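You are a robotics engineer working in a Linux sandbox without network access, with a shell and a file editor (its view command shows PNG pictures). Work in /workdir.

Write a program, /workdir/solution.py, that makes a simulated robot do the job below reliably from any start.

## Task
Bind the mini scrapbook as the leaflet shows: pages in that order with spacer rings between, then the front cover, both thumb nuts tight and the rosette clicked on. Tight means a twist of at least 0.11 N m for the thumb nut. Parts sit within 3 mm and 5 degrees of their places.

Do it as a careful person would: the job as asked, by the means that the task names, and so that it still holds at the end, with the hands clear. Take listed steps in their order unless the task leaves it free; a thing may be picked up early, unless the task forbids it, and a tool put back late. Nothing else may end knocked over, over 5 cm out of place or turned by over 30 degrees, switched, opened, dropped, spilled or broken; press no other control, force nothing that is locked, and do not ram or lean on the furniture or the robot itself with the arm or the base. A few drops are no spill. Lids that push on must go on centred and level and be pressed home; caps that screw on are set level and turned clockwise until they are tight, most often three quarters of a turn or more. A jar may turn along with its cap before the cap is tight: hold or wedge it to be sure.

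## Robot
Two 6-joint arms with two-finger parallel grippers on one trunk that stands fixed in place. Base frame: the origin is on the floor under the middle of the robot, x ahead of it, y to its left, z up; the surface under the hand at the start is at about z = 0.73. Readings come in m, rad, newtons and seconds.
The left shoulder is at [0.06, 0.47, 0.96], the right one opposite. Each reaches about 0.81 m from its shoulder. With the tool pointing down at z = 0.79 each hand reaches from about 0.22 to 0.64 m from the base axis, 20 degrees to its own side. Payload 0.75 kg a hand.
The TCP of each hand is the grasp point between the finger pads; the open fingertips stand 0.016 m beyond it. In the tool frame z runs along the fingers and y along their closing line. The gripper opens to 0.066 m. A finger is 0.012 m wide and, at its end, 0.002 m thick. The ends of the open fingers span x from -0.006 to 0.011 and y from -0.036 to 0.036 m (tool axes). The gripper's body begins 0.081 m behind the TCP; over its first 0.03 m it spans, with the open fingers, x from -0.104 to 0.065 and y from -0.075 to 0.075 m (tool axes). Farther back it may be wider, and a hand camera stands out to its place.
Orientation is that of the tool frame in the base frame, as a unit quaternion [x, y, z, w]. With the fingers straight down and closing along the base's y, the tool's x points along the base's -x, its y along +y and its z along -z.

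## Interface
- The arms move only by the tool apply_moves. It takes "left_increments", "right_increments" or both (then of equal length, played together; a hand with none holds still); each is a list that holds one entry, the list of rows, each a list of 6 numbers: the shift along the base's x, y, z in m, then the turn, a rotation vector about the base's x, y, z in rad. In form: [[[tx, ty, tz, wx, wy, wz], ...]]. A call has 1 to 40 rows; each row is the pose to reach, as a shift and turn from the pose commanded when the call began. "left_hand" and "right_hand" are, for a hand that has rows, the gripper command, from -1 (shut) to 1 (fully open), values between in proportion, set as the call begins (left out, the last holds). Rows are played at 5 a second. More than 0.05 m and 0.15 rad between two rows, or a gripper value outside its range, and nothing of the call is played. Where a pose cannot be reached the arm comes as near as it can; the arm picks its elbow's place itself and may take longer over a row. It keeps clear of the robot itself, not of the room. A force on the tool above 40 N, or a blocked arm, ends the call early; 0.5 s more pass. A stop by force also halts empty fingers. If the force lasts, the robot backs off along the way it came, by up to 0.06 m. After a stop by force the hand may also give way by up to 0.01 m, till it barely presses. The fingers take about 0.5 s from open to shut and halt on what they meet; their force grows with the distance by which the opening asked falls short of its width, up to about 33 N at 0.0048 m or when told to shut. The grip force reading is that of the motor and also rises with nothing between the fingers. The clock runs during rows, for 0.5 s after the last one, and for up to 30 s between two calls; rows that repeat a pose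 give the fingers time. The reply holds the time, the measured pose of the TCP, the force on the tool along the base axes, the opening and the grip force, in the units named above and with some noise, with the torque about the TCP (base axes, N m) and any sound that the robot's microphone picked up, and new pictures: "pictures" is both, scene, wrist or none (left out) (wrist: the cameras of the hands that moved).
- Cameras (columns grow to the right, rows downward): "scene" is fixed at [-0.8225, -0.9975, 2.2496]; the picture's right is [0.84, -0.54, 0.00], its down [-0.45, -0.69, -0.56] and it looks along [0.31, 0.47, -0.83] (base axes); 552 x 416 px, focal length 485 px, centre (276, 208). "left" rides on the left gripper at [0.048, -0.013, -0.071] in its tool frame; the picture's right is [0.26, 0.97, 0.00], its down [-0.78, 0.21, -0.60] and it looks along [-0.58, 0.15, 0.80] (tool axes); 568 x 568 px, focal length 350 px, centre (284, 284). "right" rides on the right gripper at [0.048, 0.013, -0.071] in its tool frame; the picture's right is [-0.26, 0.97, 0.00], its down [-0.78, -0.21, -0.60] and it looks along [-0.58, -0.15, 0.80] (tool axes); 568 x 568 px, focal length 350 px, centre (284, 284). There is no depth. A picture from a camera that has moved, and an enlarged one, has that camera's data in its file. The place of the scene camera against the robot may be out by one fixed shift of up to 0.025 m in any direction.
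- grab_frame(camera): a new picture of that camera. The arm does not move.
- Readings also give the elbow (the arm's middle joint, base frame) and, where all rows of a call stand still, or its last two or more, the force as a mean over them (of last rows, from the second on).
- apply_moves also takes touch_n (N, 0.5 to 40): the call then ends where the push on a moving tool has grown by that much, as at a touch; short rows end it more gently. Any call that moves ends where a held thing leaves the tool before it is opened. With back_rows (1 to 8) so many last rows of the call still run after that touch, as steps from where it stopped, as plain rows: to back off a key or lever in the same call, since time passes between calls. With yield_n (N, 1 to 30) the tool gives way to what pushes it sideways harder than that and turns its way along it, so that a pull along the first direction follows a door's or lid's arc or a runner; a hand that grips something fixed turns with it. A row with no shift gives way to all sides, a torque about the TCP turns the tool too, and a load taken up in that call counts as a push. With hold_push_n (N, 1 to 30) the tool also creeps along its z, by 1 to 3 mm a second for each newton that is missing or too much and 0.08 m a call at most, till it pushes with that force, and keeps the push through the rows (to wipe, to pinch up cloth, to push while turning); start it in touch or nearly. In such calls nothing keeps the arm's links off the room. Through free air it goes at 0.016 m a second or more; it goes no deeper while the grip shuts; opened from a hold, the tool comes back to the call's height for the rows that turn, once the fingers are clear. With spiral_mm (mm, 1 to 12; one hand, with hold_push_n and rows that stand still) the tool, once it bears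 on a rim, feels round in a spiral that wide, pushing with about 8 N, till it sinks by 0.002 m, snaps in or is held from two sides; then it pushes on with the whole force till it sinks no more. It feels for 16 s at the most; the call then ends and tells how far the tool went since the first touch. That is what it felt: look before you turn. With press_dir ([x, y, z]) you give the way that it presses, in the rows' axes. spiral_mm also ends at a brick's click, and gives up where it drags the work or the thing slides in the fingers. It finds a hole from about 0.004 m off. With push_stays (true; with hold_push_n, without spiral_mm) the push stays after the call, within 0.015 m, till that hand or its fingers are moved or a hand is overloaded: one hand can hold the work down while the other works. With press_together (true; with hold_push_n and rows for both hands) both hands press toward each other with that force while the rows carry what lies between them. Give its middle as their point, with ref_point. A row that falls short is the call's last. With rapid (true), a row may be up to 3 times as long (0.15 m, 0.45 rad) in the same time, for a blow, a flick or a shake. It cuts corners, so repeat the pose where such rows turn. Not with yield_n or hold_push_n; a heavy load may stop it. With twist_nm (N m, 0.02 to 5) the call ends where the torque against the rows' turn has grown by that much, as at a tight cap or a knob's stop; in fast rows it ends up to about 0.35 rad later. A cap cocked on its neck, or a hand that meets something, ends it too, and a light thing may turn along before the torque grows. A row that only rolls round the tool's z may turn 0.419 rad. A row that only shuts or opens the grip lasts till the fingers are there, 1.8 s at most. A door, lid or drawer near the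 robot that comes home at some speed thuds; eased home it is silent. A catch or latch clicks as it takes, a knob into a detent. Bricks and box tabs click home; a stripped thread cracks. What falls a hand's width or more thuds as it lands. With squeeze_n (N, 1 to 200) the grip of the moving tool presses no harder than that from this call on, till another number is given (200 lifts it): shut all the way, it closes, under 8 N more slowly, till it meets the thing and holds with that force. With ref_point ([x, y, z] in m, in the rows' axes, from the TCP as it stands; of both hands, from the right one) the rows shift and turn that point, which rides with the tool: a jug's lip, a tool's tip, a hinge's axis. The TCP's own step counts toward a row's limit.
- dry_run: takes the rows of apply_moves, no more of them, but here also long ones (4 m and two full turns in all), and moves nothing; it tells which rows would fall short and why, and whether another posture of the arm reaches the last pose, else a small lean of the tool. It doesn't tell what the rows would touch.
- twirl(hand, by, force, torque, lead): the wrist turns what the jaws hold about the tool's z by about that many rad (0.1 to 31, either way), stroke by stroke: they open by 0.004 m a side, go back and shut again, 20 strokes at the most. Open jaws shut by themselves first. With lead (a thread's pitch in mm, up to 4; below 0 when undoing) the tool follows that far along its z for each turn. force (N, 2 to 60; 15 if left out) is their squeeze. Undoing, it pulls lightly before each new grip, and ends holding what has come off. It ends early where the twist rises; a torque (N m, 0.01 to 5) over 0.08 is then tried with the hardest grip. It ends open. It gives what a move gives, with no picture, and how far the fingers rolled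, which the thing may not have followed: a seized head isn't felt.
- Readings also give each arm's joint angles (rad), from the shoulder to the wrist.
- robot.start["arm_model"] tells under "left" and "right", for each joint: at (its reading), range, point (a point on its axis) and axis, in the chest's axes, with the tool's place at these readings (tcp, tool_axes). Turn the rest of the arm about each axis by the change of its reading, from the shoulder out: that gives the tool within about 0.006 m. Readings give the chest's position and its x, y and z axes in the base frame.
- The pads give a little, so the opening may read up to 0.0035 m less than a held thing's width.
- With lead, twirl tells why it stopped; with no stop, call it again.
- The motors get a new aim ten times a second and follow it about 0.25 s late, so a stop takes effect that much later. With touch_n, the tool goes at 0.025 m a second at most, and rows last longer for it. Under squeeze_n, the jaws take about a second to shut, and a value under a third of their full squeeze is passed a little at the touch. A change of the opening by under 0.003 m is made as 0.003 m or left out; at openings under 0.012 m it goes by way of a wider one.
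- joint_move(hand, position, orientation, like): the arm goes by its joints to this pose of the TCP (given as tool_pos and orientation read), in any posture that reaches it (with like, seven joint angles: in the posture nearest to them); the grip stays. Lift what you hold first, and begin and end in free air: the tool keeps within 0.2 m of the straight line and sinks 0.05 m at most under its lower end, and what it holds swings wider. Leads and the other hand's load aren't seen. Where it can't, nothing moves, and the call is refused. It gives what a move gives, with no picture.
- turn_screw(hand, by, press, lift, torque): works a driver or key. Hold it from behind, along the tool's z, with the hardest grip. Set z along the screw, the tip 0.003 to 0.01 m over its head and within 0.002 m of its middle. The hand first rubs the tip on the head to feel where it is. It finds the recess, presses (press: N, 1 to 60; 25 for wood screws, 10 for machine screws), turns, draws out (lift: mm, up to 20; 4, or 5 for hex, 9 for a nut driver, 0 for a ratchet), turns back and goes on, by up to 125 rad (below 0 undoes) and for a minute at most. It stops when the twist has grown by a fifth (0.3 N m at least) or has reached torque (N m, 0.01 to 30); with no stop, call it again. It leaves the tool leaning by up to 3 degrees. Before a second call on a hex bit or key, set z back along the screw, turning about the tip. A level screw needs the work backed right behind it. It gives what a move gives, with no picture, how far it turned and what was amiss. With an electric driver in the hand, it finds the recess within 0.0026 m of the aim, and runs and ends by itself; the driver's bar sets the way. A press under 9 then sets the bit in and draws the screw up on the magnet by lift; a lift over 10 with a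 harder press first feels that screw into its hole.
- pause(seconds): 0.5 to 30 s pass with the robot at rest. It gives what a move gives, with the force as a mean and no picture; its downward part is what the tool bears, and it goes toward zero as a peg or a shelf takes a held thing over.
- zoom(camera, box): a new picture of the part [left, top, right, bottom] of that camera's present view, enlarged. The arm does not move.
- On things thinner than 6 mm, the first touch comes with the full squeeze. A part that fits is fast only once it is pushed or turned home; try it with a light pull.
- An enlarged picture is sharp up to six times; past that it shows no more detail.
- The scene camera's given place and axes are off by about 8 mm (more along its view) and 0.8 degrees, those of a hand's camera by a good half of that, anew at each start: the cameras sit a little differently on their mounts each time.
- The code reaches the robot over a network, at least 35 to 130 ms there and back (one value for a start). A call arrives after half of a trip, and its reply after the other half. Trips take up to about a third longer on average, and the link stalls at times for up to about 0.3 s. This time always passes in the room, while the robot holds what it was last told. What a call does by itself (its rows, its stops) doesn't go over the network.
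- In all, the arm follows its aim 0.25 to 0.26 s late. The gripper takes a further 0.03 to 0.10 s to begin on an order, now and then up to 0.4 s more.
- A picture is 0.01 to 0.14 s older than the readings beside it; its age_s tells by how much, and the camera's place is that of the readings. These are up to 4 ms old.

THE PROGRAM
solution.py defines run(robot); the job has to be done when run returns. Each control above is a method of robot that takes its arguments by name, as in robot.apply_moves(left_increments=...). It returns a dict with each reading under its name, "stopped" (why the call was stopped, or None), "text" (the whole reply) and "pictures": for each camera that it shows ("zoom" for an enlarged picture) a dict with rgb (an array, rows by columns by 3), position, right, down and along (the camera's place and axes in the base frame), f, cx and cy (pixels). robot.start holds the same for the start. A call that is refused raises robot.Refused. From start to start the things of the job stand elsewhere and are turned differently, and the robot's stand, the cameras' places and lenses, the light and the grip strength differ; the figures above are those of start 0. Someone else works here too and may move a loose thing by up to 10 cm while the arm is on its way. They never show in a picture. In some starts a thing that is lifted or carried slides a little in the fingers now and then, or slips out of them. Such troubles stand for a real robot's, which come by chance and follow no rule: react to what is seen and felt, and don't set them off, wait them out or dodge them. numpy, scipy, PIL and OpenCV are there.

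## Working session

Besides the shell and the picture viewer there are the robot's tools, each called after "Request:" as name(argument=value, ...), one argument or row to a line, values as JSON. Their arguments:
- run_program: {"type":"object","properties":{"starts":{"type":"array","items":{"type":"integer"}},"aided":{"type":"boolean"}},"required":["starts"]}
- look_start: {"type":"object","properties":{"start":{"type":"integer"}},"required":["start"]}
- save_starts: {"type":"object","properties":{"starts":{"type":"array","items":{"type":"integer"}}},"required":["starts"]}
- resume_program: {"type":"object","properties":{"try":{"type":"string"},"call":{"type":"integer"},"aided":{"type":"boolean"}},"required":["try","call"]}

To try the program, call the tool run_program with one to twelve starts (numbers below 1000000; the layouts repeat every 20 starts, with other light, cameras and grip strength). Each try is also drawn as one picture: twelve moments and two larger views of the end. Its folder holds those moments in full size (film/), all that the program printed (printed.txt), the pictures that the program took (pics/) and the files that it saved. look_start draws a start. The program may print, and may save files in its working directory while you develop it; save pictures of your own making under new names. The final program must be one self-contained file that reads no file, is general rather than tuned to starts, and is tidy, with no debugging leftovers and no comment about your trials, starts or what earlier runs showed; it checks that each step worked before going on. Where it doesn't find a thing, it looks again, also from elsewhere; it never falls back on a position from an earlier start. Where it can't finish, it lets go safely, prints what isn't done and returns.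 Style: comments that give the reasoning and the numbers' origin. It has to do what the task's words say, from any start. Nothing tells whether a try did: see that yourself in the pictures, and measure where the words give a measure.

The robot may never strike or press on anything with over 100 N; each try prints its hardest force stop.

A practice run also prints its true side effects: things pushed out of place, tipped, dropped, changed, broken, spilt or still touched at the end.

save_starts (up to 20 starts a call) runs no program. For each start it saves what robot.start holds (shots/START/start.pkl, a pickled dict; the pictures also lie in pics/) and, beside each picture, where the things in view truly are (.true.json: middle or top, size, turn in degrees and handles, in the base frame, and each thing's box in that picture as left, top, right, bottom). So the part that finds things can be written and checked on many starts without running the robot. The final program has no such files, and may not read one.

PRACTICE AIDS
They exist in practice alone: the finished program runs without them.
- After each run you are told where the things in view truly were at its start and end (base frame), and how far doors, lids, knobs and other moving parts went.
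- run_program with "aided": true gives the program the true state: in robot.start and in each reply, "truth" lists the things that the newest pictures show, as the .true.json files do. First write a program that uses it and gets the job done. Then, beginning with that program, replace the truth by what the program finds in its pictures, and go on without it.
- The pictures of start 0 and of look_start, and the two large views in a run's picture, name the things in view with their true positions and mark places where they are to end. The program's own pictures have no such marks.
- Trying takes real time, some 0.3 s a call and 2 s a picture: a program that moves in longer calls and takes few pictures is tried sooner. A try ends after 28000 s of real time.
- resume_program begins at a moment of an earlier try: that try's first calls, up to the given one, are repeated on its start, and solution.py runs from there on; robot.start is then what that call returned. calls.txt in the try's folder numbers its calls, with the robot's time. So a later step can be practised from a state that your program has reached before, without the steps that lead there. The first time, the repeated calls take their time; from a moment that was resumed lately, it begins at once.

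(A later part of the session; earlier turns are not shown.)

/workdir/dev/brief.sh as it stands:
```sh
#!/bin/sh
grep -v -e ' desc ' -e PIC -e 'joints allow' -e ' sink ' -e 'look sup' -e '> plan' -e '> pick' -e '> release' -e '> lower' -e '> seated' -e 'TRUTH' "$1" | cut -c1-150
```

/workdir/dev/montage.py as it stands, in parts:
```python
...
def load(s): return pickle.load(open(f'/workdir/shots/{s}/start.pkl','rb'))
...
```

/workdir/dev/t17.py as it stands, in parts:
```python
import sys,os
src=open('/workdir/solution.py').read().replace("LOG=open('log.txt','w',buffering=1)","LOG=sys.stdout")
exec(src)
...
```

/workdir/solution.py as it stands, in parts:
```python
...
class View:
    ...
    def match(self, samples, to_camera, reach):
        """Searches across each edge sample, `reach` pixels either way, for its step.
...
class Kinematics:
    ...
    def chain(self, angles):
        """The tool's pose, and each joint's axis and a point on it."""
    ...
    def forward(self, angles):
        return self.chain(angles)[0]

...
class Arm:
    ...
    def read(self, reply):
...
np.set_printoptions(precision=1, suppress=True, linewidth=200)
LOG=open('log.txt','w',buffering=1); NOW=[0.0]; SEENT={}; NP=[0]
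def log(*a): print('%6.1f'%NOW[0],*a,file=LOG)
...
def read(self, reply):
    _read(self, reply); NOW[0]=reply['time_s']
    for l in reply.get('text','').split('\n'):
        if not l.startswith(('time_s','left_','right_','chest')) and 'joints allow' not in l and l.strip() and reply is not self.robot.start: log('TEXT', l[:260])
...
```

```bash
cd /workdir; for s in 0 6; do echo == $s; dev/brief.sh runs/026_start$s/log.txt | sed -n '/mount rosette/,/Traceback/p' | head -16; done; for s in 0 1; do echo == $s;  grep -e ' turn ' -e ' back [-0-9]' -e stance -e FIRM -e ' T 0' -e TEXT runs/026_start$s/log.txt | awk '/FIRM/{f=1} f&&!/ back /{print;next} !f&&(n++<7||n%8<2){print}' | cut -c1-150; done
```

```text
== 0
  93.5 > mount rosette
  93.5 > search rosette
  99.8    r see rosette 1.00 [ 0.8 -0.2 -2.9] 1.3 
  99.8   plan right lean 6 at [-74.9 -62.4  -2.9] yaw 52
 102.3    r see rosette 0.98 [ 1.1 -0.   1.3] 1.7 
 109.3   width 0.0 -> 16.8 force 29.7
 110.9   width 41.0 -> 40.8 force 0.0
 112.3   plan right lean 6 at [-74.2 -61.5  -1.5] yaw 52
 114.1    r see rosette 0.98 [ 0.2 -0.6  0.1] 2.0 
 120.2   width 0.0 -> 16.4 force 33.0
 121.8   width 41.0 -> 41.2 force 0.0
 123.2   plan right lean 6 at [-73.6 -61.8  -1.4] yaw 52
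 125.0    r see rosette 1.00 [-0.3  0.6 -0.1] 2.0 
 132.2   width 0.0 -> 16.4 force 32.8
 133.9   width 41.0 -> 41.2 force 0.1
 135.3   plan right lean 6 at [-74.3 -61.6  -1.6] yaw 52
== 6
  89.8 > mount rosette
  89.8 > search rosette
  95.7    r see rosette 1.00 [-0.5  0.3 -3.4] 0.9 
  95.7   plan right lean 7 at [-74.3 -61.9  -3.4] yaw 44
  97.5    r see rosette 0.96 [-0.2  0.3  1.4] 1.7 
 104.1   width 0.0 -> 16.6 force 32.6
 105.3   width 41.0 -> 40.7 force 0.1
 106.6   plan right lean 7 at [-74.6 -61.8  -2. ] yaw 44
 108.1    r see rosette 1.00 [-0.2  0.1  0.8] 0.1 
 114.7   width 0.0 -> 17.0 force 32.7
 115.8   width 41.0 -> 41.1 force 0.0
 117.2   plan right lean 7 at [-74.8 -61.9  -1.1] yaw 44
 118.7    r see rosette 1.00 [-1.   0.4  0.3] 0.5 
 124.5   width 0.0 -> 17.0 force 32.8
 125.7   width 41.0 -> 41.1 force 0.0
 127.1   plan right lean 7 at [-75.8 -62.3  -0.9] yaw 44
== 0
 198.9 > stance left 
 208.9  back -1.6 -1.8 z-0.7 az 5 lean 18 w 27.6 g 0 tw 0.01 e [  1 -24   0 -11   2  11] [(497, 31, 809, 123, 0)]
 212.4 turn -2.2 -0.4 z-3.5 az -95 lean 18 w 16.0 g 10 tw 0.01 e [ -1 -24 -10   5   4  -3] [(497, 30, 810, 19, 1)]
 215.7  back -0.8 -1.3 z-1.0 az 5 lean 18 w 28.0 g 0 tw 0.02 e [  0 -24   1  -3   2   2] [(497, 31, 809, 19, 0)]
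 218.9 turn -1.7 -0.0 z-4.8 az -95 lean 18 w 16.4 g 9 tw -0.03 e [ -2 -26  -7  10   6  -8] [(497, 31, 808, -71, 0)]
 222.5  back -2.4 -0.3 z-3.8 az 5 lean 18 w 28.4 g 0 tw 0.04 e [  0 -24 -11  -5   7   2] [(497, 31, 808, -72, 0)]
 225.8 turn 0.3 0.5 z0.8 az -95 lean 18 w 16.4 g 9 tw -0.01 e [ -2 -23   2   3  -1  -3] [(497, 28, 814, -162, 3)]
 229.1  back -2.6 0.3 z-4.9 az 5 lean 18 w 28.0 g 0 tw -0.00 e [  2 -23 -12 -11   7  10] [(497, 31, 808, -162, 0)]
 232.2 turn -2.5 -1.0 z-6.0 az -95 lean 18 w 16.0 g 8 tw 0.01 e [ -3 -23 -14  13   8 -14] [(496, 30, 810, 110, 1)]
 255.8  back -1.9 -0.2 z-3.4 az 5 lean 18 w 28.4 g 0 tw 0.02 e [  2 -21  -5  -9   3   8] [(497, 31, 807, -161, 0)]
 258.9 turn -1.1 -0.1 z-2.7 az -95 lean 18 w 16.4 g 9 tw 0.00 e [ -4 -23   0  15  -1 -15] [(497, 30, 810, 108, 1)]
 281.1  back -1.6 0.1 z-3.3 az 5 lean 18 w 28.0 g 0 tw 0.02 e [  2 -21  -8  -8   5   7] [(498, 31, 807, -161, 0)]
 284.7 turn -2.0 -0.1 z-5.2 az -94 lean 18 w 16.4 g 10 tw -0.03 e [ -1 -21 -16   7  14 -11] [(497, 31, 806, 109, 0)]
 307.7  back -2.3 0.6 z-3.7 az 5 lean 18 w 28.4 g 0 tw 0.02 e [  2 -20  -4  -9  -1  11] [(497, 31, 806, -162, 0)]
 311.1 turn -2.3 -0.7 z-5.5 az -95 lean 18 w 16.4 g 8 tw 0.01 e [ -1 -20 -11   7   6  -9] [(496, 30, 807, 109, 0)]
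 333.1  back -1.9 -0.4 z-2.6 az 5 lean 18 w 28.0 g 0 tw -0.00 e [  3 -19 -10 -12   7  11] [(497, 31, 805, -161, 0)]
 336.4 turn -2.1 -0.8 z-4.1 az -95 lean 18 w 16.4 g 9 tw 0.00 e [ -2 -21 -11   8   5  -7] [(496, 30, 808, 108, 2)]
 348.8 FIRM
 348.8 > stance left 
 361.9 turn -3.7 0.1 z-5.3 az -59 lean 11 w 16.8 g 33 tw 0.02 e [ -2 -24 -14   8   8 -11] [(498, 31, 804, -98, 0)]
 366.8 turn -5.4 -0.0 z-6.2 az -59 lean 11 w 15.6 g 33 tw -0.00 e [  0 -24 -15   1   2  -2] [(497, 31, 807, -126, 1)]
 371.7 turn -3.4 -0.5 z-4.1 az -59 lean 11 w 16.8 g 33 tw 0.00 e [ -3 -24  -9   9   2 -13] [(496, 32, 804, -155, 1)]
 376.5 turn -2.5 -0.5 z-4.7 az -59 lean 11 w 16.0 g 32 tw 0.00 e [ -3 -24 -10   5   9 -10] [(496, 32, 804, -174, 0)]
 381.3 turn -3.7 -0.2 z-6.5 az -59 lean 11 w 16.8 g 33 tw -0.03 e [ -4 -26 -12  11   8 -13] [(497, 31, 805, 158, 1)]
 386.4 turn -2.9 -0.5 z-3.9 az -59 lean 11 w 16.0 g 33 tw 0.07 e [ -2 -23 -13   4   9 -10] [(496, 32, 804, 142, 0)]
 390.4 TEXT stopped in row 5 (left hand): the torque grew by the amount asked; the commanded pose is now the measured one
 391.2 turn -3.4 0.1 z-4.8 az -34 lean 11 w 16.4 g 32 tw 0.12 e [  1 -22   2  -4  -4  -4] [(497, 31, 804, 133, 0)]
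 394.4 TEXT stopped in row 3 (left hand): the torque grew by the amount asked; the commanded pose is now the measured one
 395.2 turn -2.6 0.3 z-0.2 az -31 lean 11 w 16.0 g 33 tw 0.12 e [  0 -19  -3   1   1  -7] [(497, 31, 804, 131, 1)]
 395.2 T 0.05 stops 2 still 1 k 7
 396.8 > stance left 
 408.2 TEXT stopped in row 5 (left hand): the torque grew by the amount asked; the commanded pose is now the measured one
 409.0 turn -2.6 0.1 z-4.1 az -34 lean 11 w 15.6 g 33 tw -0.04 e [ -1 -20  -1   2  -1  -5] [(498, 31, 804, 124, 0)]
 412.2 TEXT stopped in row 5 (left hand): the torque grew by the amount asked; the commanded pose is now the measured one
 413.0 turn -3.0 0.1 z-2.5 az -36 lean 11 w 15.6 g 33 tw 0.08 e [  0 -20  -5   0   4  -2] [(498, 30, 805, 123, 2)]
 413.0 T 0.08 stops 2 still 1 k 1
 414.2 > stance left 
 426.2 TEXT stopped in row 5 (left hand): the torque grew by the amount asked; the commanded pose is now the measured one
 427.0 turn -2.2 0.7 z-5.6 az -38 lean 11 w 15.6 g 33 tw 0.02 e [  0 -15 -13   0  12  -4] [(499, 31, 804, 122, 1)]
 430.6 TEXT stopped in row 5 (left hand): the torque grew by the amount asked; the commanded pose is now the measured one
 431.4 turn -2.5 0.5 z-3.1 az -37 lean 11 w 16.0 g 33 tw -0.00 e [ -1 -13 -19   1  15  -5] [(498, 31, 804, 123, 0)]
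 431.4 T 0.11 stops 2 still 1 k 1
 433.4 > stance left 
 443.7 TEXT stopped in row 5 (left hand): the torque grew by the amount asked; the commanded pose is now the measured one
 444.6 turn -4.0 0.4 z-4.8 az -38 lean 10 w 15.6 g 33 tw 0.05 e [ -3 -19  -4   9   4 -12] [(498, 31, 804, 122, 0)]
 447.5 TEXT stopped in row 5 (left hand): the torque grew by the amount asked; the commanded pose is now the measured one
 448.3 turn -0.9 0.3 z-4.6 az -37 lean 11 w 16.0 g 33 tw 0.10 e [ -2 -20  -1   6   0 -12] [(498, 31, 804, 122, 0)]
 448.3 T 0.14 stops 2 still 1 k 1
 450.4 > stance left 
 461.3 TEXT stopped in row 5 (left hand): the torque grew by the amount asked; the commanded pose is now the measured one
 462.1 turn -4.4 0.2 z-4.9 az -40 lean 10 w 15.6 g 33 tw 0.02 e [  0 -19  -7   0   4  -3] [(498, 31, 804, 122, 0)]
 465.9 TEXT stopped in row 5 (left hand): the torque grew by the amount asked; the commanded pose is now the measured one
 466.7 turn -2.5 0.2 z-3.3 az -38 lean 11 w 15.6 g 33 tw 0.07 e [ -1 -20  -3   4   3 -12] [(498, 31, 804, 122, 0)]
 466.7 T 0.18 stops 2 still 1 k 1
 468.1 > stance left 
 479.7 TEXT stopped in row 6 (left hand): the held thing left the tool; the commanded pose is now the measured one
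 480.5 turn -9.1 9.0 z-5.0 az -58 lean 10 w 0.0 g 26 tw -0.01 e [  1 -18 -11   2  10   2] [(509, 30, 805, 122, 12)]
 485.8 TEXT stopped in row 6 (left hand): the torque grew by the amount asked; the commanded pose is now the measured one
 486.7 turn -4.4 1.4 z-4.1 az -45 lean 10 w 16.0 g 33 tw 0.05 e [  0 -20  -3   0   2  -4] [(500, 31, 804, 122, 2)]
 486.7 T 0.25 stops 2 still 1 k 1
== 1
 220.1 > stance right 
 231.1  back -0.1 0.6 z-1.4 az 114 lean 13 w 28.1 g 0 tw -0.02 e [ -4 -24  -2   6   0  -4] [(447, -19, 809, 54, 0)]
 234.5 turn -0.2 -1.0 z-2.2 az -14 lean 13 w 16.5 g 9 tw -0.02 e [  4 -25  -4  -5   1   8] [(447, -19, 809, -81, 1)]
 237.7  back -1.8 0.2 z-1.3 az 114 lean 13 w 27.4 g 0 tw 0.02 e [ -3 -21  -7  11   3 -11] [(448, -19, 809, -81, 0)]
 241.2 turn -0.5 -0.1 z-1.7 az -14 lean 13 w 16.5 g 8 tw 0.02 e [  4 -25  -1 -10   2  12] [(447, -19, 809, 144, 1)]
 244.6  back -1.1 0.6 z-0.7 az 114 lean 14 w 27.4 g 0 tw -0.00 e [ -2 -19  -9   4   4  -4] [(448, -19, 808, 144, 0)]
 248.2 turn -0.2 -0.7 z-2.4 az -14 lean 14 w 16.5 g 8 tw 0.01 e [  3 -23  -7  -5   6   9] [(448, -19, 808, 9, 0)]
 251.5  back -1.6 0.9 z-2.1 az 114 lean 14 w 27.4 g 0 tw 0.01 e [ -3 -18 -13  11   8 -11] [(448, -19, 808, 9, 0)]
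 255.0 turn -1.3 -0.6 z-2.7 az -14 lean 14 w 16.2 g 10 tw 0.03 e [  3 -23  -4  -9   2   4] [(447, -19, 809, -127, 2)]
 278.9  back -1.7 0.5 z-1.0 az 114 lean 14 w 28.4 g 0 tw 0.03 e [ -2 -18 -10   8   5  -9] [(448, -19, 807, -171, 0)]
 282.3 turn 0.0 -0.6 z-1.8 az -14 lean 13 w 16.5 g 10 tw 0.00 e [  6 -21  -8 -11   8  13] [(448, -19, 807, 54, 0)]
 306.1  back -2.2 0.4 z-2.0 az 114 lean 15 w 27.4 g 0 tw 0.03 e [ -2 -11 -10  12   6  -9] [(448, -19, 806, 8, 0)]
 309.5 turn -0.1 -0.7 z-3.5 az -14 lean 15 w 16.5 g 9 tw -0.02 e [  4 -13 -12  -6  12   7] [(448, -19, 805, -126, 0)]
 333.4  back -1.3 -0.2 z-1.6 az 114 lean 15 w 27.4 g 0 tw -0.01 e [ -3 -15  -3  11   4  -9] [(448, -19, 804, -172, 0)]
 336.8 turn -1.1 -0.6 z-4.2 az -14 lean 15 w 17.2 g 10 tw 0.06 e [  4 -17  -7 -10   7  15] [(448, -19, 804, 65, 0)]
 344.0 FIRM
 344.0 > stance right 
 358.1 TEXT stopped in row 6 (right hand): the torque grew by the amount asked; the commanded pose is now the measured one
 358.9 turn -1.4 -0.7 z-4.1 az 38 lean 5 w 15.8 g 25 tw -0.02 e [  0 -19  -4   1   4   1] [(447, -19, 804, 60, 0)]
 362.6 TEXT stopped in row 5 (right hand): the torque grew by the amount asked; the commanded pose is now the measured one
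 363.5 turn -2.1 -1.1 z-2.6 az 61 lean 5 w 16.8 g 25 tw -0.04 e [  0 -19  -2   0   1   3] [(447, -19, 804, 60, 0)]
 363.5 T 0.05 stops 2 still 1 k 1
 364.7 > stance right 
 377.1 turn -1.9 -1.2 z-3.9 az 36 lean 5 w 15.8 g 25 tw 0.18 e [  3 -26  -7  -2   8  18] [(448, -19, 804, 59, 0)]
 381.8 turn -2.4 -1.0 z-3.1 az 36 lean 5 w 15.8 g 25 tw 0.15 e [  3 -23 -11  -4   8  17] [(447, -19, 804, 59, 0)]
 385.6 TEXT stopped in row 5 (right hand): the torque grew by the amount asked; the commanded pose is now the measured one
 386.4 turn -2.7 0.5 z-3.5 az 59 lean 5 w 16.8 g 25 tw -0.01 e [  1 -23   2  -3  -1   4] [(446, -19, 805, 63, 1)]
 390.1 turn -1.8 -0.9 z-2.5 az 36 lean 5 w 15.8 g 25 tw 0.16 e [  1 -28   3   2  -2  12] [(447, -19, 805, 59, 1)]
 395.3 TEXT stopped in row 6 (right hand): the torque grew by the amount asked; the commanded pose is now the measured one
 396.1 turn -0.6 -1.3 z-2.5 az 36 lean 6 w 15.8 g 25 tw 0.03 e [  0 -19  -5   2   7  -1] [(448, -19, 804, 59, 0)]
 396.1 T 0.08 stops 2 still 2 k 4
 397.3 > stance right 
 409.2 turn -2.0 -0.5 z-4.5 az 36 lean 5 w 15.8 g 26 tw 0.10 e [  2 -30  -1  -2   3  16] [(446, -19, 805, 59, 1)]
 413.7 turn -1.2 -1.1 z-1.4 az 36 lean 5 w 15.8 g 25 tw 0.15 e [  3 -28  -4   0   5  16] [(447, -19, 804, 59, 0)]
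 418.2 turn -1.3 -1.4 z-1.2 az 36 lean 5 w 15.8 g 25 tw 0.12 e [  3 -24  -9  -1   9  17] [(448, -19, 804, 59, 0)]
 418.2 T 0.11 stops 0 still 2 k 2
```

```bash
cd /workdir; grep -e 'TRUTH.*rosette' -e 'see rosette' -e 'width 0.0' runs/026_start0/log.txt | sed -n 2,40p | sed 's/TRUTH.*rosette/T ros/' | cut -c1-70 | paste - - - ; for s in 6 15; do echo == $s;  grep -e ' turn ' -e ' back [-0-9]' -e stance -e FIRM -e ' T 0' -e TEXT -e ' in \[' runs/026_start$s/log.txt | sed 's/; the commanded.*//' | awk '/FIRM/{f=1} f&&!/ back /&&m++<26{print;next} !f&&(n++<7||n%16<2){print}' | cut -c1-130; done
```

```text
  63.8   width 0.0 -> 57.6 force 19.3	  99.8    r see rosette 1.00 [ 0.8 -0.2 -2.9] 1.3 	 102.3    r see rosette 0.98 [ 1.1 -0.   1.3] 1.7 
 109.3   width 0.0 -> 16.8 force 29.7	 114.1 T ros(359,-83,757|90|0)	 114.1    r see rosette 0.98 [ 0.2 -0.6  0.1] 2.0 
 120.2   width 0.0 -> 16.4 force 33.0	 125.0    r see rosette 1.00 [-0.3  0.6 -0.1] 2.0 	 132.2   width 0.0 -> 16.4 force 32.8
 137.1 T ros(358,-83,757|91|0)	 137.1    r see rosette 0.98 [-0.1 -0.3 -0.1] 2.1 	 144.6   width 0.0 -> 16.4 force 33.0
 149.0 T ros(358,-82,757|91|0)	 149.0    r see rosette 0.98 [0.5 1.1 0.1] 2.0 	 155.7   width 0.0 -> 15.6 force 33.3
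 160.6 T ros(348,-81,759|81|59)	 160.6    r see rosette 0.82 [ -1.2  18.  -13.7] 48.4 	 163.7    r see rosette 0.89 [56.1  4.5  7.8] 61.2 
 166.5    r see rosette 0.00 [-0. -0.  0.] 0.0 	 169.1    r see rosette 0.55 [ 4.1 -2.   1.9] 27.6 	 169.1    r see rosette 0.57 [-2.2 -3.   0. ] 3.4 
 169.1    r see rosette 0.53 [ 6.  13.2  2.5] 25.3 	 169.1    r see rosette 0.53 [ 4.7 13.5  1.9] 24.8 	 169.1    r see rosette 0.63 [-2.8  1.9 -1.7] 35.4 
 185.2   width 0.0 -> 16.8 force 32.6		
== 6
  75.9    l in [-0.7  0.4 -4.4] 0.0 [-4.1  4.8  3.7]
 206.4    r in [ 0.4  0.3 -4.8] 0.0 [-0.8 -1.   3.1]
 207.9 > stance right 
 218.2  back -0.4 -1.8 z-3.7 az 78 lean 30 w 27.8 g 0 tw 0.04 e [ -3 -36  13  15  -3 -18] [(546, -19, 809, 89, 0)]
 221.1 turn -0.8 0.2 z-4.5 az 7 lean 30 w 16.3 g 9 tw -0.01 e [  2 -32   4  -7  -1   4] [(547, -19, 811, 30, 1)]
 223.4  back 0.3 -2.9 z1.7 az 78 lean 30 w 28.1 g 0 tw 0.02 e [ -2 -34  13  14  -3 -14] [(548, -19, 809, 30, 0)]
 226.1 turn 1.6 0.7 z5.6 az 7 lean 30 w 17.4 g 9 tw -0.03 e [  7 -28  15 -20 -10  21] [(549, -18, 815, -39, 2)]
 248.7  back 0.1 -1.5 z0.9 az 78 lean 30 w 27.4 g 0 tw 0.04 e [ -5 -24  10  20  -4 -19] [(548, -19, 808, 54, 0)]
 251.5 turn 0.6 0.1 z1.1 az 7 lean 31 w 16.3 g 9 tw -0.02 e [  5 -21   5 -12  -2  11] [(547, -19, 808, -15, 1)]
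 289.5  back -0.4 -0.9 z-1.9 az 78 lean 31 w 27.4 g 0 tw 0.04 e [ -4 -19   4  15   1 -13] [(548, -19, 807, -105, 0)]
 292.2 turn -1.4 0.2 z-2.6 az 7 lean 31 w 17.4 g 8 tw -0.01 e [  4 -18   0 -16  -2  14] [(547, -19, 810, -163, 2)]
 330.1  back -1.2 -0.0 z-3.9 az 78 lean 31 w 27.4 g 0 tw 0.03 e [ -4 -15 -10  11  10  -9] [(548, -19, 806, 75, 0)]
 332.9 turn -0.6 1.0 z-0.6 az 7 lean 31 w 17.4 g 10 tw -0.05 e [  1 -20  11  -6  -9   6] [(548, -18, 811, 12, 1)]
 371.2  back -1.0 0.0 z-1.9 az 78 lean 30 w 27.4 g 0 tw 0.01 e [ -6 -18  -2  19   1 -17] [(548, -19, 804, -105, 0)]
 373.8 turn 0.6 0.8 z2.3 az 7 lean 31 w 17.4 g 10 tw 0.00 e [  5 -17   8 -17  -4  19] [(548, -18, 811, -171, 1)]
 373.8 FIRM
 373.8 > stance right 
 386.8 turn -1.4 0.0 z-1.5 az 29 lean 23 w 16.6 g 33 tw -0.01 e [  3 -27   3  -9   0  12] [(547, -19, 805, 162, 1)]
 391.1 turn -2.7 -1.0 z-1.6 az 29 lean 22 w 15.5 g 33 tw 0.01 e [  4 -27   2  -7  -8  14] [(549, -19, 808, 139, 0)]
 395.7 turn -1.1 -0.6 z-0.3 az 29 lean 23 w 16.6 g 33 tw 0.00 e [  4 -25   0  -6   1  11] [(547, -19, 804, 111, 0)]
 400.1 TEXT stopped in row 6 (right hand): the torque grew by the amount asked
 400.9 turn -2.6 0.2 z-2.0 az 29 lean 23 w 15.9 g 33 tw 0.04 e [ -1 -20  -8   1   7  -1] [(546, -19, 805, 96, 1)]
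 404.9 TEXT stopped in row 4 (right hand): the torque grew by the amount asked
 405.7 turn -3.0 0.9 z-4.2 az 55 lean 23 w 16.6 g 33 tw 0.01 e [  0 -20  -9  -3  10   3] [(546, -19, 804, 93, 0)]
 405.7 T 0.05 stops 2 still 1 k 4
 406.9 > stance right 
 416.9 TEXT stopped in row 5 (right hand): the torque grew by the amount asked
 417.6 turn -4.1 0.7 z-6.9 az 53 lean 23 w 16.6 g 33 tw 0.04 e [  1 -22  -1  -3   2   5] [(546, -19, 804, 90, 0)]
 420.7 TEXT stopped in row 5 (right hand): the torque grew by the amount asked
 421.5 turn -2.4 -0.3 z-3.3 az 54 lean 23 w 16.6 g 32 tw 0.06 e [  1 -20  -5  -3   6   3] [(547, -19, 804, 90, 1)]
 421.5 T 0.08 stops 2 still 1 k 1
 422.6 > stance right 
 433.7 TEXT stopped in row 3 (right hand): the torque grew by the amount asked
 434.5 turn -2.7 0.5 z-5.2 az 56 lean 23 w 16.6 g 33 tw -0.03 e [  0 -23   1   0   0   2] [(546, -19, 804, 90, 0)]
 437.3 TEXT stopped in row 5 (right hand): the torque grew by the amount asked
 438.1 turn -1.6 0.7 z-1.3 az 54 lean 23 w 16.6 g 33 tw 0.03 e [  0 -18  -9   0   9   2] [(546, -19, 804, 90, 0)]
 438.1 T 0.11 stops 2 still 1 k 1
 439.3 > stance right 
 450.0 TEXT stopped in row 5 (right hand): the torque grew by the amount asked
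 450.8 turn -0.8 0.0 z-3.6 az 53 lean 23 w 16.6 g 33 tw 0.12 e [  1 -19  -5  -3   5   7] [(547, -19, 804, 89, 0)]
 453.9 TEXT stopped in row 5 (right hand): the torque grew by the amount asked
== 15
  86.2    l in [ 0.9  0.3 -5.6] 0.0 [ 3.1 -1.3  3. ]
 212.1    l in [-0.1  0.3 -2.9] 0.0 [-2.8  1.   2.3]
 213.7 > stance left 
 223.4  back -1.4 -1.3 z-0.1 az -6 lean 28 w 27.7 g 0 tw 0.03 e [  2 -18 -10 -11   7   4] [(547, 32, 809, 93, 0)]
 226.3 turn -2.3 0.1 z-4.1 az -77 lean 28 w 16.2 g 9 tw -0.03 e [ -1 -24 -11   6   5  -2] [(546, 32, 810, 36, 1)]
 228.8  back -1.2 -0.4 z0.1 az -6 lean 29 w 28.3 g 0 tw -0.01 e [  3 -16 -11  -9   5   3] [(548, 31, 809, 36, 0)]
 232.1 turn -1.5 -0.1 z-4.6 az -77 lean 29 w 16.2 g 8 tw -0.07 e [ -1 -22 -16   1  12   4] [(547, 30, 811, -9, 1)]
 256.2  back -1.1 -0.7 z1.2 az -6 lean 29 w 27.4 g 0 tw 0.04 e [  4 -10  -7 -15   2  10] [(547, 31, 808, 127, 0)]
 259.5 turn -2.4 1.0 z-6.0 az -77 lean 29 w 16.2 g 8 tw 0.02 e [  0 -20 -12   5  10  -1] [(547, 32, 808, 81, 1)]
 299.9  back -0.8 -1.4 z2.9 az -6 lean 29 w 27.4 g 0 tw 0.00 e [  4 -11  -5 -18   2  14] [(546, 32, 807, 64, 0)]
 302.7 turn -0.2 1.2 z0.9 az -77 lean 29 w 16.4 g 9 tw -0.02 e [ -3 -14  -8  10   9  -6] [(548, 32, 809, -9, 1)]
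 343.1  back -1.2 -2.7 z2.5 az -6 lean 29 w 27.4 g 0 tw 0.02 e [  1  -6  -8 -12   7   5] [(547, 31, 806, -9, 0)]
 346.2 turn -2.2 0.3 z-5.2 az -77 lean 29 w 16.4 g 9 tw -0.04 e [ -2 -17 -10   8   7  -3] [(547, 32, 806, -54, 1)]
 385.7  back -1.5 -0.4 z-0.8 az -6 lean 29 w 28.3 g 0 tw 0.03 e [  4  -7 -17 -13  11   8] [(547, 31, 805, -99, 0)]
 389.2 turn -2.7 0.4 z-6.1 az -77 lean 29 w 16.2 g 9 tw -0.03 e [  0 -16 -18   4  13  -2] [(547, 31, 805, -144, 1)]
 389.2 FIRM
 389.2 > stance left 
 401.5 turn -3.2 0.6 z-3.9 az -56 lean 22 w 15.7 g 33 tw -0.00 e [ -1 -23 -12   6   7  -6] [(548, 31, 805, -169, 0)]
 405.5 turn -3.8 0.5 z-4.8 az -55 lean 22 w 16.6 g 33 tw -0.03 e [ -3 -19 -18  12  10 -12] [(547, 31, 805, 162, 0)]
 409.8 turn -3.2 0.8 z-3.5 az -55 lean 22 w 16.0 g 32 tw 0.00 e [ -2 -20  -2  10  -3 -14] [(548, 30, 806, 138, 1)]
 414.2 turn -2.6 1.6 z-2.9 az -55 lean 22 w 15.8 g 33 tw -0.05 e [ -2 -18  -7  13   6 -14] [(549, 31, 805, 107, 1)]
 418.8 turn -4.2 1.3 z-6.4 az -55 lean 22 w 16.6 g 33 tw -0.02 e [ -1 -16 -17  11  11 -11] [(549, 31, 805, 78, 0)]
 423.6 turn -4.4 1.5 z-5.9 az -55 lean 22 w 15.7 g 33 tw 0.01 e [ -1 -15 -14  12   7 -10] [(549, 31, 805, 50, 0)]
 428.1 turn -3.3 2.6 z-5.1 az -55 lean 22 w 15.8 g 33 tw -0.00 e [  1 -14 -14   9  12 -12] [(550, 31, 805, 20, 2)]
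 432.5 turn -3.2 1.3 z-4.4 az -55 lean 22 w 16.7 g 33 tw -0.05 e [  0 -14  -7   6   4  -7] [(548, 31, 805, -8, 0)]
 436.9 turn -2.8 1.8 z-2.8 az -55 lean 22 w 15.7 g 33 tw -0.01 e [  0 -10 -12   7   9 -10] [(549, 31, 804, -35, 1)]
 441.4 turn -3.9 2.5 z-6.1 az -55 lean 22 w 15.7 g 33 tw -0.04 e [  1  -9 -17   7  13  -7] [(550, 31, 805, -69, 2)]
 446.9 TEXT stopped in row 6 (left hand): the held thing left the tool
 447.7 turn -6.4 3.0 z-9.6 az -55 lean 22 w 0.0 g 26 tw -0.03 e [  0 -20  -4  -3   3   2] [(556, 28, 811, -102, 9)]
 452.2 turn -1.6 0.6 z-3.5 az -56 lean 23 w 15.7 g 33 tw -0.04 e [ -1 -11  -9   3  13  -2] [(548, 31, 804, -125, 0)]
 456.4 turn -3.1 0.9 z-4.2 az -56 lean 22 w 16.4 g 33 tw -0.03 e [ -1 -14  -2   7  -1  -5] [(548, 31, 805, -155, 1)]
 461.6 turn -1.1 1.9 z-0.7 az -55 lean 23 w 16.7 g 33 tw -0.09 e [  0 -11  -3   7   8  -8] [(549, 31, 804, 177, 1)]
 466.8 turn -2.9 1.5 z-3.6 az -56 lean 22 w 15.7 g 33 tw -0.05 e [  0 -11  -6   8   4  -4] [(549, 31, 804, 149, 1)]
 471.9 turn -3.5 1.8 z-5.4 az -56 lean 22 w 16.6 g 32 tw -0.06 e [  1 -12  -9   4   6  -1] [(549, 31, 804, 120, 1)]
 476.9 TEXT stopped in row 6 (left hand): the torque grew by the amount asked
 477.7 turn -2.7 1.2 z-3.6 az -52 lean 22 w 15.7 g 33 tw -0.07 e [ -1 -19  -6   3   5  -3] [(549, 31, 804, 105, 0)]
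 477.7 T 0.05 stops 2 still 0 k 16
 478.9 > stance left 
 489.0 TEXT stopped in row 4 (left hand): the torque grew by the amount asked
 489.8 turn -2.4 0.4 z-2.9 az -29 lean 22 w 16.7 g 33 tw -0.02 e [  0 -19  -7   1   4  -5] [(548, 31, 804, 103, 1)]
 493.0 TEXT stopped in row 5 (left hand): the torque grew by the amount asked
```

```bash
cd /workdir
cat > dev/t19.py <<'E'
import sys,re
exec(open('/workdir/solution.py').read().replace("LOG=open('log.txt','w',buffering=1)","LOG=sys.stdout"))
job=pickle.load(open('/workdir/runs/026_start0/job0.pkl','rb')); K=job.left.kinematics
np.set_printoptions(precision=3)
Q={'back':np.array([.91,.89,1.05,-.48,.93,1.11]),'turn':np.array([.66,.89,1.04,.49,.93,-1.11])}
if K.forward(Q['back'])[1,3]>0.2:
    for q in Q.values(): q[0]*=-1
print(K.forward(Q['back'])[:3,3],K.forward(Q['turn'])[:3,3])
E_,T=[],[]
for l in open('/workdir/runs/022_start0/printed.txt'):
    m=re.match(r' ?(back|turn).*F \[(.*?)\] M \[(.*?)\] e \[(.*?)\]',l)
    if not m: continue
    F=np.array(m[2].split(),float); M=np.array(m[3].split(','),float); e=np.array(m[4].split(),float)*1e-3
    tool,axes,points=K.chain(Q[m[1]]); J=np.c_[np.cross(axes,tool[:3,3]-points),axes]
    E_.append(e); T.append(J@np.r_[F,M])
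E_,T=np.array(E_),np.array(T)
for j in range(6): print(j,np.polyfit(E_[:,j],T[:,j],1),np.corrcoef(E_[:,j],T[:,j])[0,1],E_[:,j].std(),T[:,j].std())
E
python3 dev/t19.py; python3 -c "
import json,glob
for t in json.load(open(glob.glob('/workdir/shots/0/*/*scene*true.json')[0] if glob.glob('/workdir/shots/0/*/*scene*true.json') else glob.glob('/workdir/shots/0/*scene*true.json')[0]))['things']:
    if 'rosette' in t['name'] or 'nut' in t['name']: print(t)
"
```

```text
[0.493 0.033 0.819] [0.499 0.034 0.823]
0 [-105.268   -0.706] -0.30269947220841176 0.0024665543167400215 0.8577753327612374
1 [-95.656  -3.289] -0.20794649270020116 0.0011703923980754963 0.5383817214775932
2 [11.325 -1.805] 0.07081303429831273 0.00447475005586263 0.7156387554466777
3 [ 4.956 -0.177] 0.417391225542131 0.013212363773141776 0.15689191310065886
4 [-31.848  -0.896] -0.34504285358804954 0.004363024473092116 0.40271603991594523
5 [0.324 0.012] 0.08590177618651237 0.010166926195711965 0.038323295257579104
{'name': 'thumb nut', 'centre': [0.358, 0.045, 0.753], 'size': [0.018, 0.018, 0.011], 'yaw': 90.0, 'tilt': 0, 'foot_top_z': [0.748, 0.759]}
{'name': 'thumb nut', 'centre': [0.34, -0.013, 0.753], 'size': [0.018, 0.018, 0.011], 'yaw': 114.0, 'tilt': 0, 'foot_top_z': [0.748, 0.759]}
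{'name': 'snap rosette', 'centre': [0.358, -0.082, 0.757], 'size': [0.029, 0.029, 0.017], 'yaw': 90.0, 'tilt': 0, 'foot_top_z': [0.748, 0.765], 'box': [388, 129, 395, 135]}
```

```bash
cd /workdir && ls -la . src dev && wc -l src/*.py dev/*.py && cat build.sh
```

```text
.:
total 128
drwxr-xr-x  9 agent agent  4096 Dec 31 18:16 .
drwxr-xr-x 22 root  root   4096 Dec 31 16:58 ..
drwxr-xr-x  2 agent agent  4096 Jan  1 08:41 __pycache__
-rwxr-xr-x  1 agent agent   153 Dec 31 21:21 build.sh
drwxr-xr-x  3 agent agent  4096 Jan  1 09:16 dev
drwxr-xr-x  2 agent agent  4096 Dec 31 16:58 pics
drwxr-xr-x 36 agent agent  4096 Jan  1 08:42 runs
drwxr-xr-x 22 agent agent  4096 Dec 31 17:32 shots
-rw-r--r--  1 agent agent 80929 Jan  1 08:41 solution.py
drwxr-xr-x  2 agent agent  4096 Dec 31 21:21 src
drwxr-xr-x  3 agent agent  4096 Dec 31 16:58 start0

dev:
total 18304
drwxr-xr-x 3 agent agent    4096 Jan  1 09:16 .
drwxr-xr-x 9 agent agent    4096 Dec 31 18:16 ..
-rw-r--r-- 1 agent agent     958 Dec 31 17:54 G.pkl
-rw-r--r-- 1 agent agent 1175245 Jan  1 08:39 a.png
-rw-r--r-- 1 agent agent 4221488 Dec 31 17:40 b.png
-rw-r--r-- 1 agent agent     973 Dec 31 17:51 ba.py
-rw-r--r-- 1 agent agent    1943 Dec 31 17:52 ba2.py
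-rw-r--r-- 1 agent agent     531 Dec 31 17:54 ba3.py
-rw-r--r-- 1 agent agent    1138 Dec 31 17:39 base.py
-rwxr-xr-x 1 agent agent     177 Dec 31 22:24 brief.sh
-rw-r--r-- 1 agent agent    3526 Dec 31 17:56 fing.py
-rw-r--r-- 1 agent agent    2298 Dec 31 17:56 fing2.py
-rw-r--r-- 1 agent agent    4412 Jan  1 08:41 hook.py
-rw-r--r-- 1 agent agent    2992 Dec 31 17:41 kin.py
-rw-r--r-- 1 agent agent 2595961 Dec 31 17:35 m0.png
-rw-r--r-- 1 agent agent 2563975 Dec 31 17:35 m1.png
-rw-r--r-- 1 agent agent 2535644 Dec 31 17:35 m2.png
-rw-r--r-- 1 agent agent 2648707 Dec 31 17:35 m3.png
-rw-r--r-- 1 agent agent 2448926 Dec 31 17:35 m4.png
-rw-r--r-- 1 agent agent     667 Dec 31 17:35 montage.py
-rw-r--r-- 1 agent agent   30408 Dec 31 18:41 o.txt
-rw-r--r-- 1 agent agent    1553 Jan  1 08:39 off.py
-rw-r--r-- 1 agent agent   14070 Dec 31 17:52 poses0.pkl
-rw-r--r-- 1 agent agent   14070 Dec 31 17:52 poses10.pkl
-rw-r--r-- 1 agent agent   14070 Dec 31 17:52 poses6.pkl
-rw-r--r-- 1 agent agent     819 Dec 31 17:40 sheet.py
drwxr-xr-x 2 agent agent    4096 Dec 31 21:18 src_old
-rw-r--r-- 1 agent agent    1872 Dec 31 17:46 t1.py
-rw-r--r-- 1 agent agent     786 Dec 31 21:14 t10.py
-rw-r--r-- 1 agent agent    1300 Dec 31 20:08 t11.py
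-rw-r--r-- 1 agent agent     482 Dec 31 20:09 t12.py
-rw-r--r-- 1 agent agent    2092 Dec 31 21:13 t13.py
-rw-r--r-- 1 agent agent    1454 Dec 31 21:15 t14.py
-rw-r--r-- 1 agent agent    1617 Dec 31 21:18 t15.py
-rw-r--r-- 1 agent agent    1427 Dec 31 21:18 t16.py
-rw-r--r-- 1 agent agent     810 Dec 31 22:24 t17.py
-rw-r--r-- 1 agent agent     253 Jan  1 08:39 t18.py
-rw-r--r-- 1 agent agent    1007 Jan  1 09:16 t19.py
-rw-r--r-- 1 agent agent    2050 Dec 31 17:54 t2.py
-rw-r--r-- 1 agent agent    1419 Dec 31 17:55 t3.py
-rw-r--r-- 1 agent agent    1202 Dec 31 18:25 t4.py
-rw-r--r-- 1 agent agent     685 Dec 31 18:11 t5.py
-rw-r--r-- 1 agent agent    1621 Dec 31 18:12 t6.py
-rw-r--r-- 1 agent agent     877 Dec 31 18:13 t7.py
-rw-r--r-- 1 agent agent    1290 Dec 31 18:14 t8.py
-rw-r--r-- 1 agent agent     907 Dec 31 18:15 t9.py
-rw-r--r-- 1 agent agent   86606 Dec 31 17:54 true0.pkl
-rw-r--r-- 1 agent agent   86610 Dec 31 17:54 true10.pkl
-rw-r--r-- 1 agent agent   86616 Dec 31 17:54 true6.pkl
-rw-r--r-- 1 agent agent    3940 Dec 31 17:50 v0.py
-rw-r--r-- 1 agent agent    8346 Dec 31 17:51 v1.py
-rw-r--r-- 1 agent agent     924 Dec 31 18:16 x1.py
-rw-r--r-- 1 agent agent    3239 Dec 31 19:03 x2.py
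-rw-r--r-- 1 agent agent    1126 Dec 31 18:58 x3.py
-rw-r--r-- 1 agent agent    2875 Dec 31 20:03 x4.py
-rw-r--r-- 1 agent agent    1319 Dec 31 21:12 x5.py
-rw-r--r-- 1 agent agent     388 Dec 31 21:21 x6.py
-rw-r--r-- 1 agent agent    1756 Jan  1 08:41 x7.py

src:
total 96
drwxr-xr-x 2 agent agent  4096 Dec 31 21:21 .
drwxr-xr-x 9 agent agent  4096 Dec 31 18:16 ..
-rw-r--r-- 1 agent agent  1832 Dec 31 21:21 a_geom.py
-rw-r--r-- 1 agent agent 20142 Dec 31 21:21 b_vision.py
-rw-r--r-- 1 agent agent  4914 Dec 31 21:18 c_find.py
-rw-r--r-- 1 agent agent 23895 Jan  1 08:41 d_arm.py
-rw-r--r-- 1 agent agent  9194 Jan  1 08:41 e_job.py
-rw-r--r-- 1 agent agent 13400 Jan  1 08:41 f_work.py
-rw-r--r-- 1 agent agent  1384 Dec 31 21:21 z_run.py
    79 src/a_geom.py
   441 src/b_vision.py
   101 src/c_find.py
   455 src/d_arm.py
   173 src/e_job.py
   266 src/f_work.py
    26 src/z_run.py
    19 dev/ba.py
    33 dev/ba2.py
     8 dev/ba3.py
    22 dev/base.py
    45 dev/fing.py
    33 dev/fing2.py
    74 dev/hook.py
    58 dev/kin.py
    14 dev/montage.py
    25 dev/off.py
    15 dev/sheet.py
    31 dev/t1.py
    14 dev/t10.py
    26 dev/t11.py
     8 dev/t12.py
    26 dev/t13.py
    17 dev/t14.py
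    21 dev/t15.py
    21 dev/t16.py
    14 dev/t17.py
     6 dev/t18.py
    17 dev/t19.py
    35 dev/t2.py
    22 dev/t3.py
    20 dev/t4.py
    12 dev/t5.py
    29 dev/t6.py
    15 dev/t7.py
    20 dev/t8.py
    19 dev/t9.py
    63 dev/v0.py
   125 dev/v1.py
    18 dev/x1.py
    45 dev/x2.py
    16 dev/x3.py
    38 dev/x4.py
    23 dev/x5.py
    10 dev/x6.py
    31 dev/x7.py
  2629 total
#!/bin/sh
cd /workdir; cat src/[a-z]_*.py > solution.py; if [ -n "$1" ]; then cat dev/hook.py "$@" >> solution.py; fi; python3 -m py_compile solution.py
```

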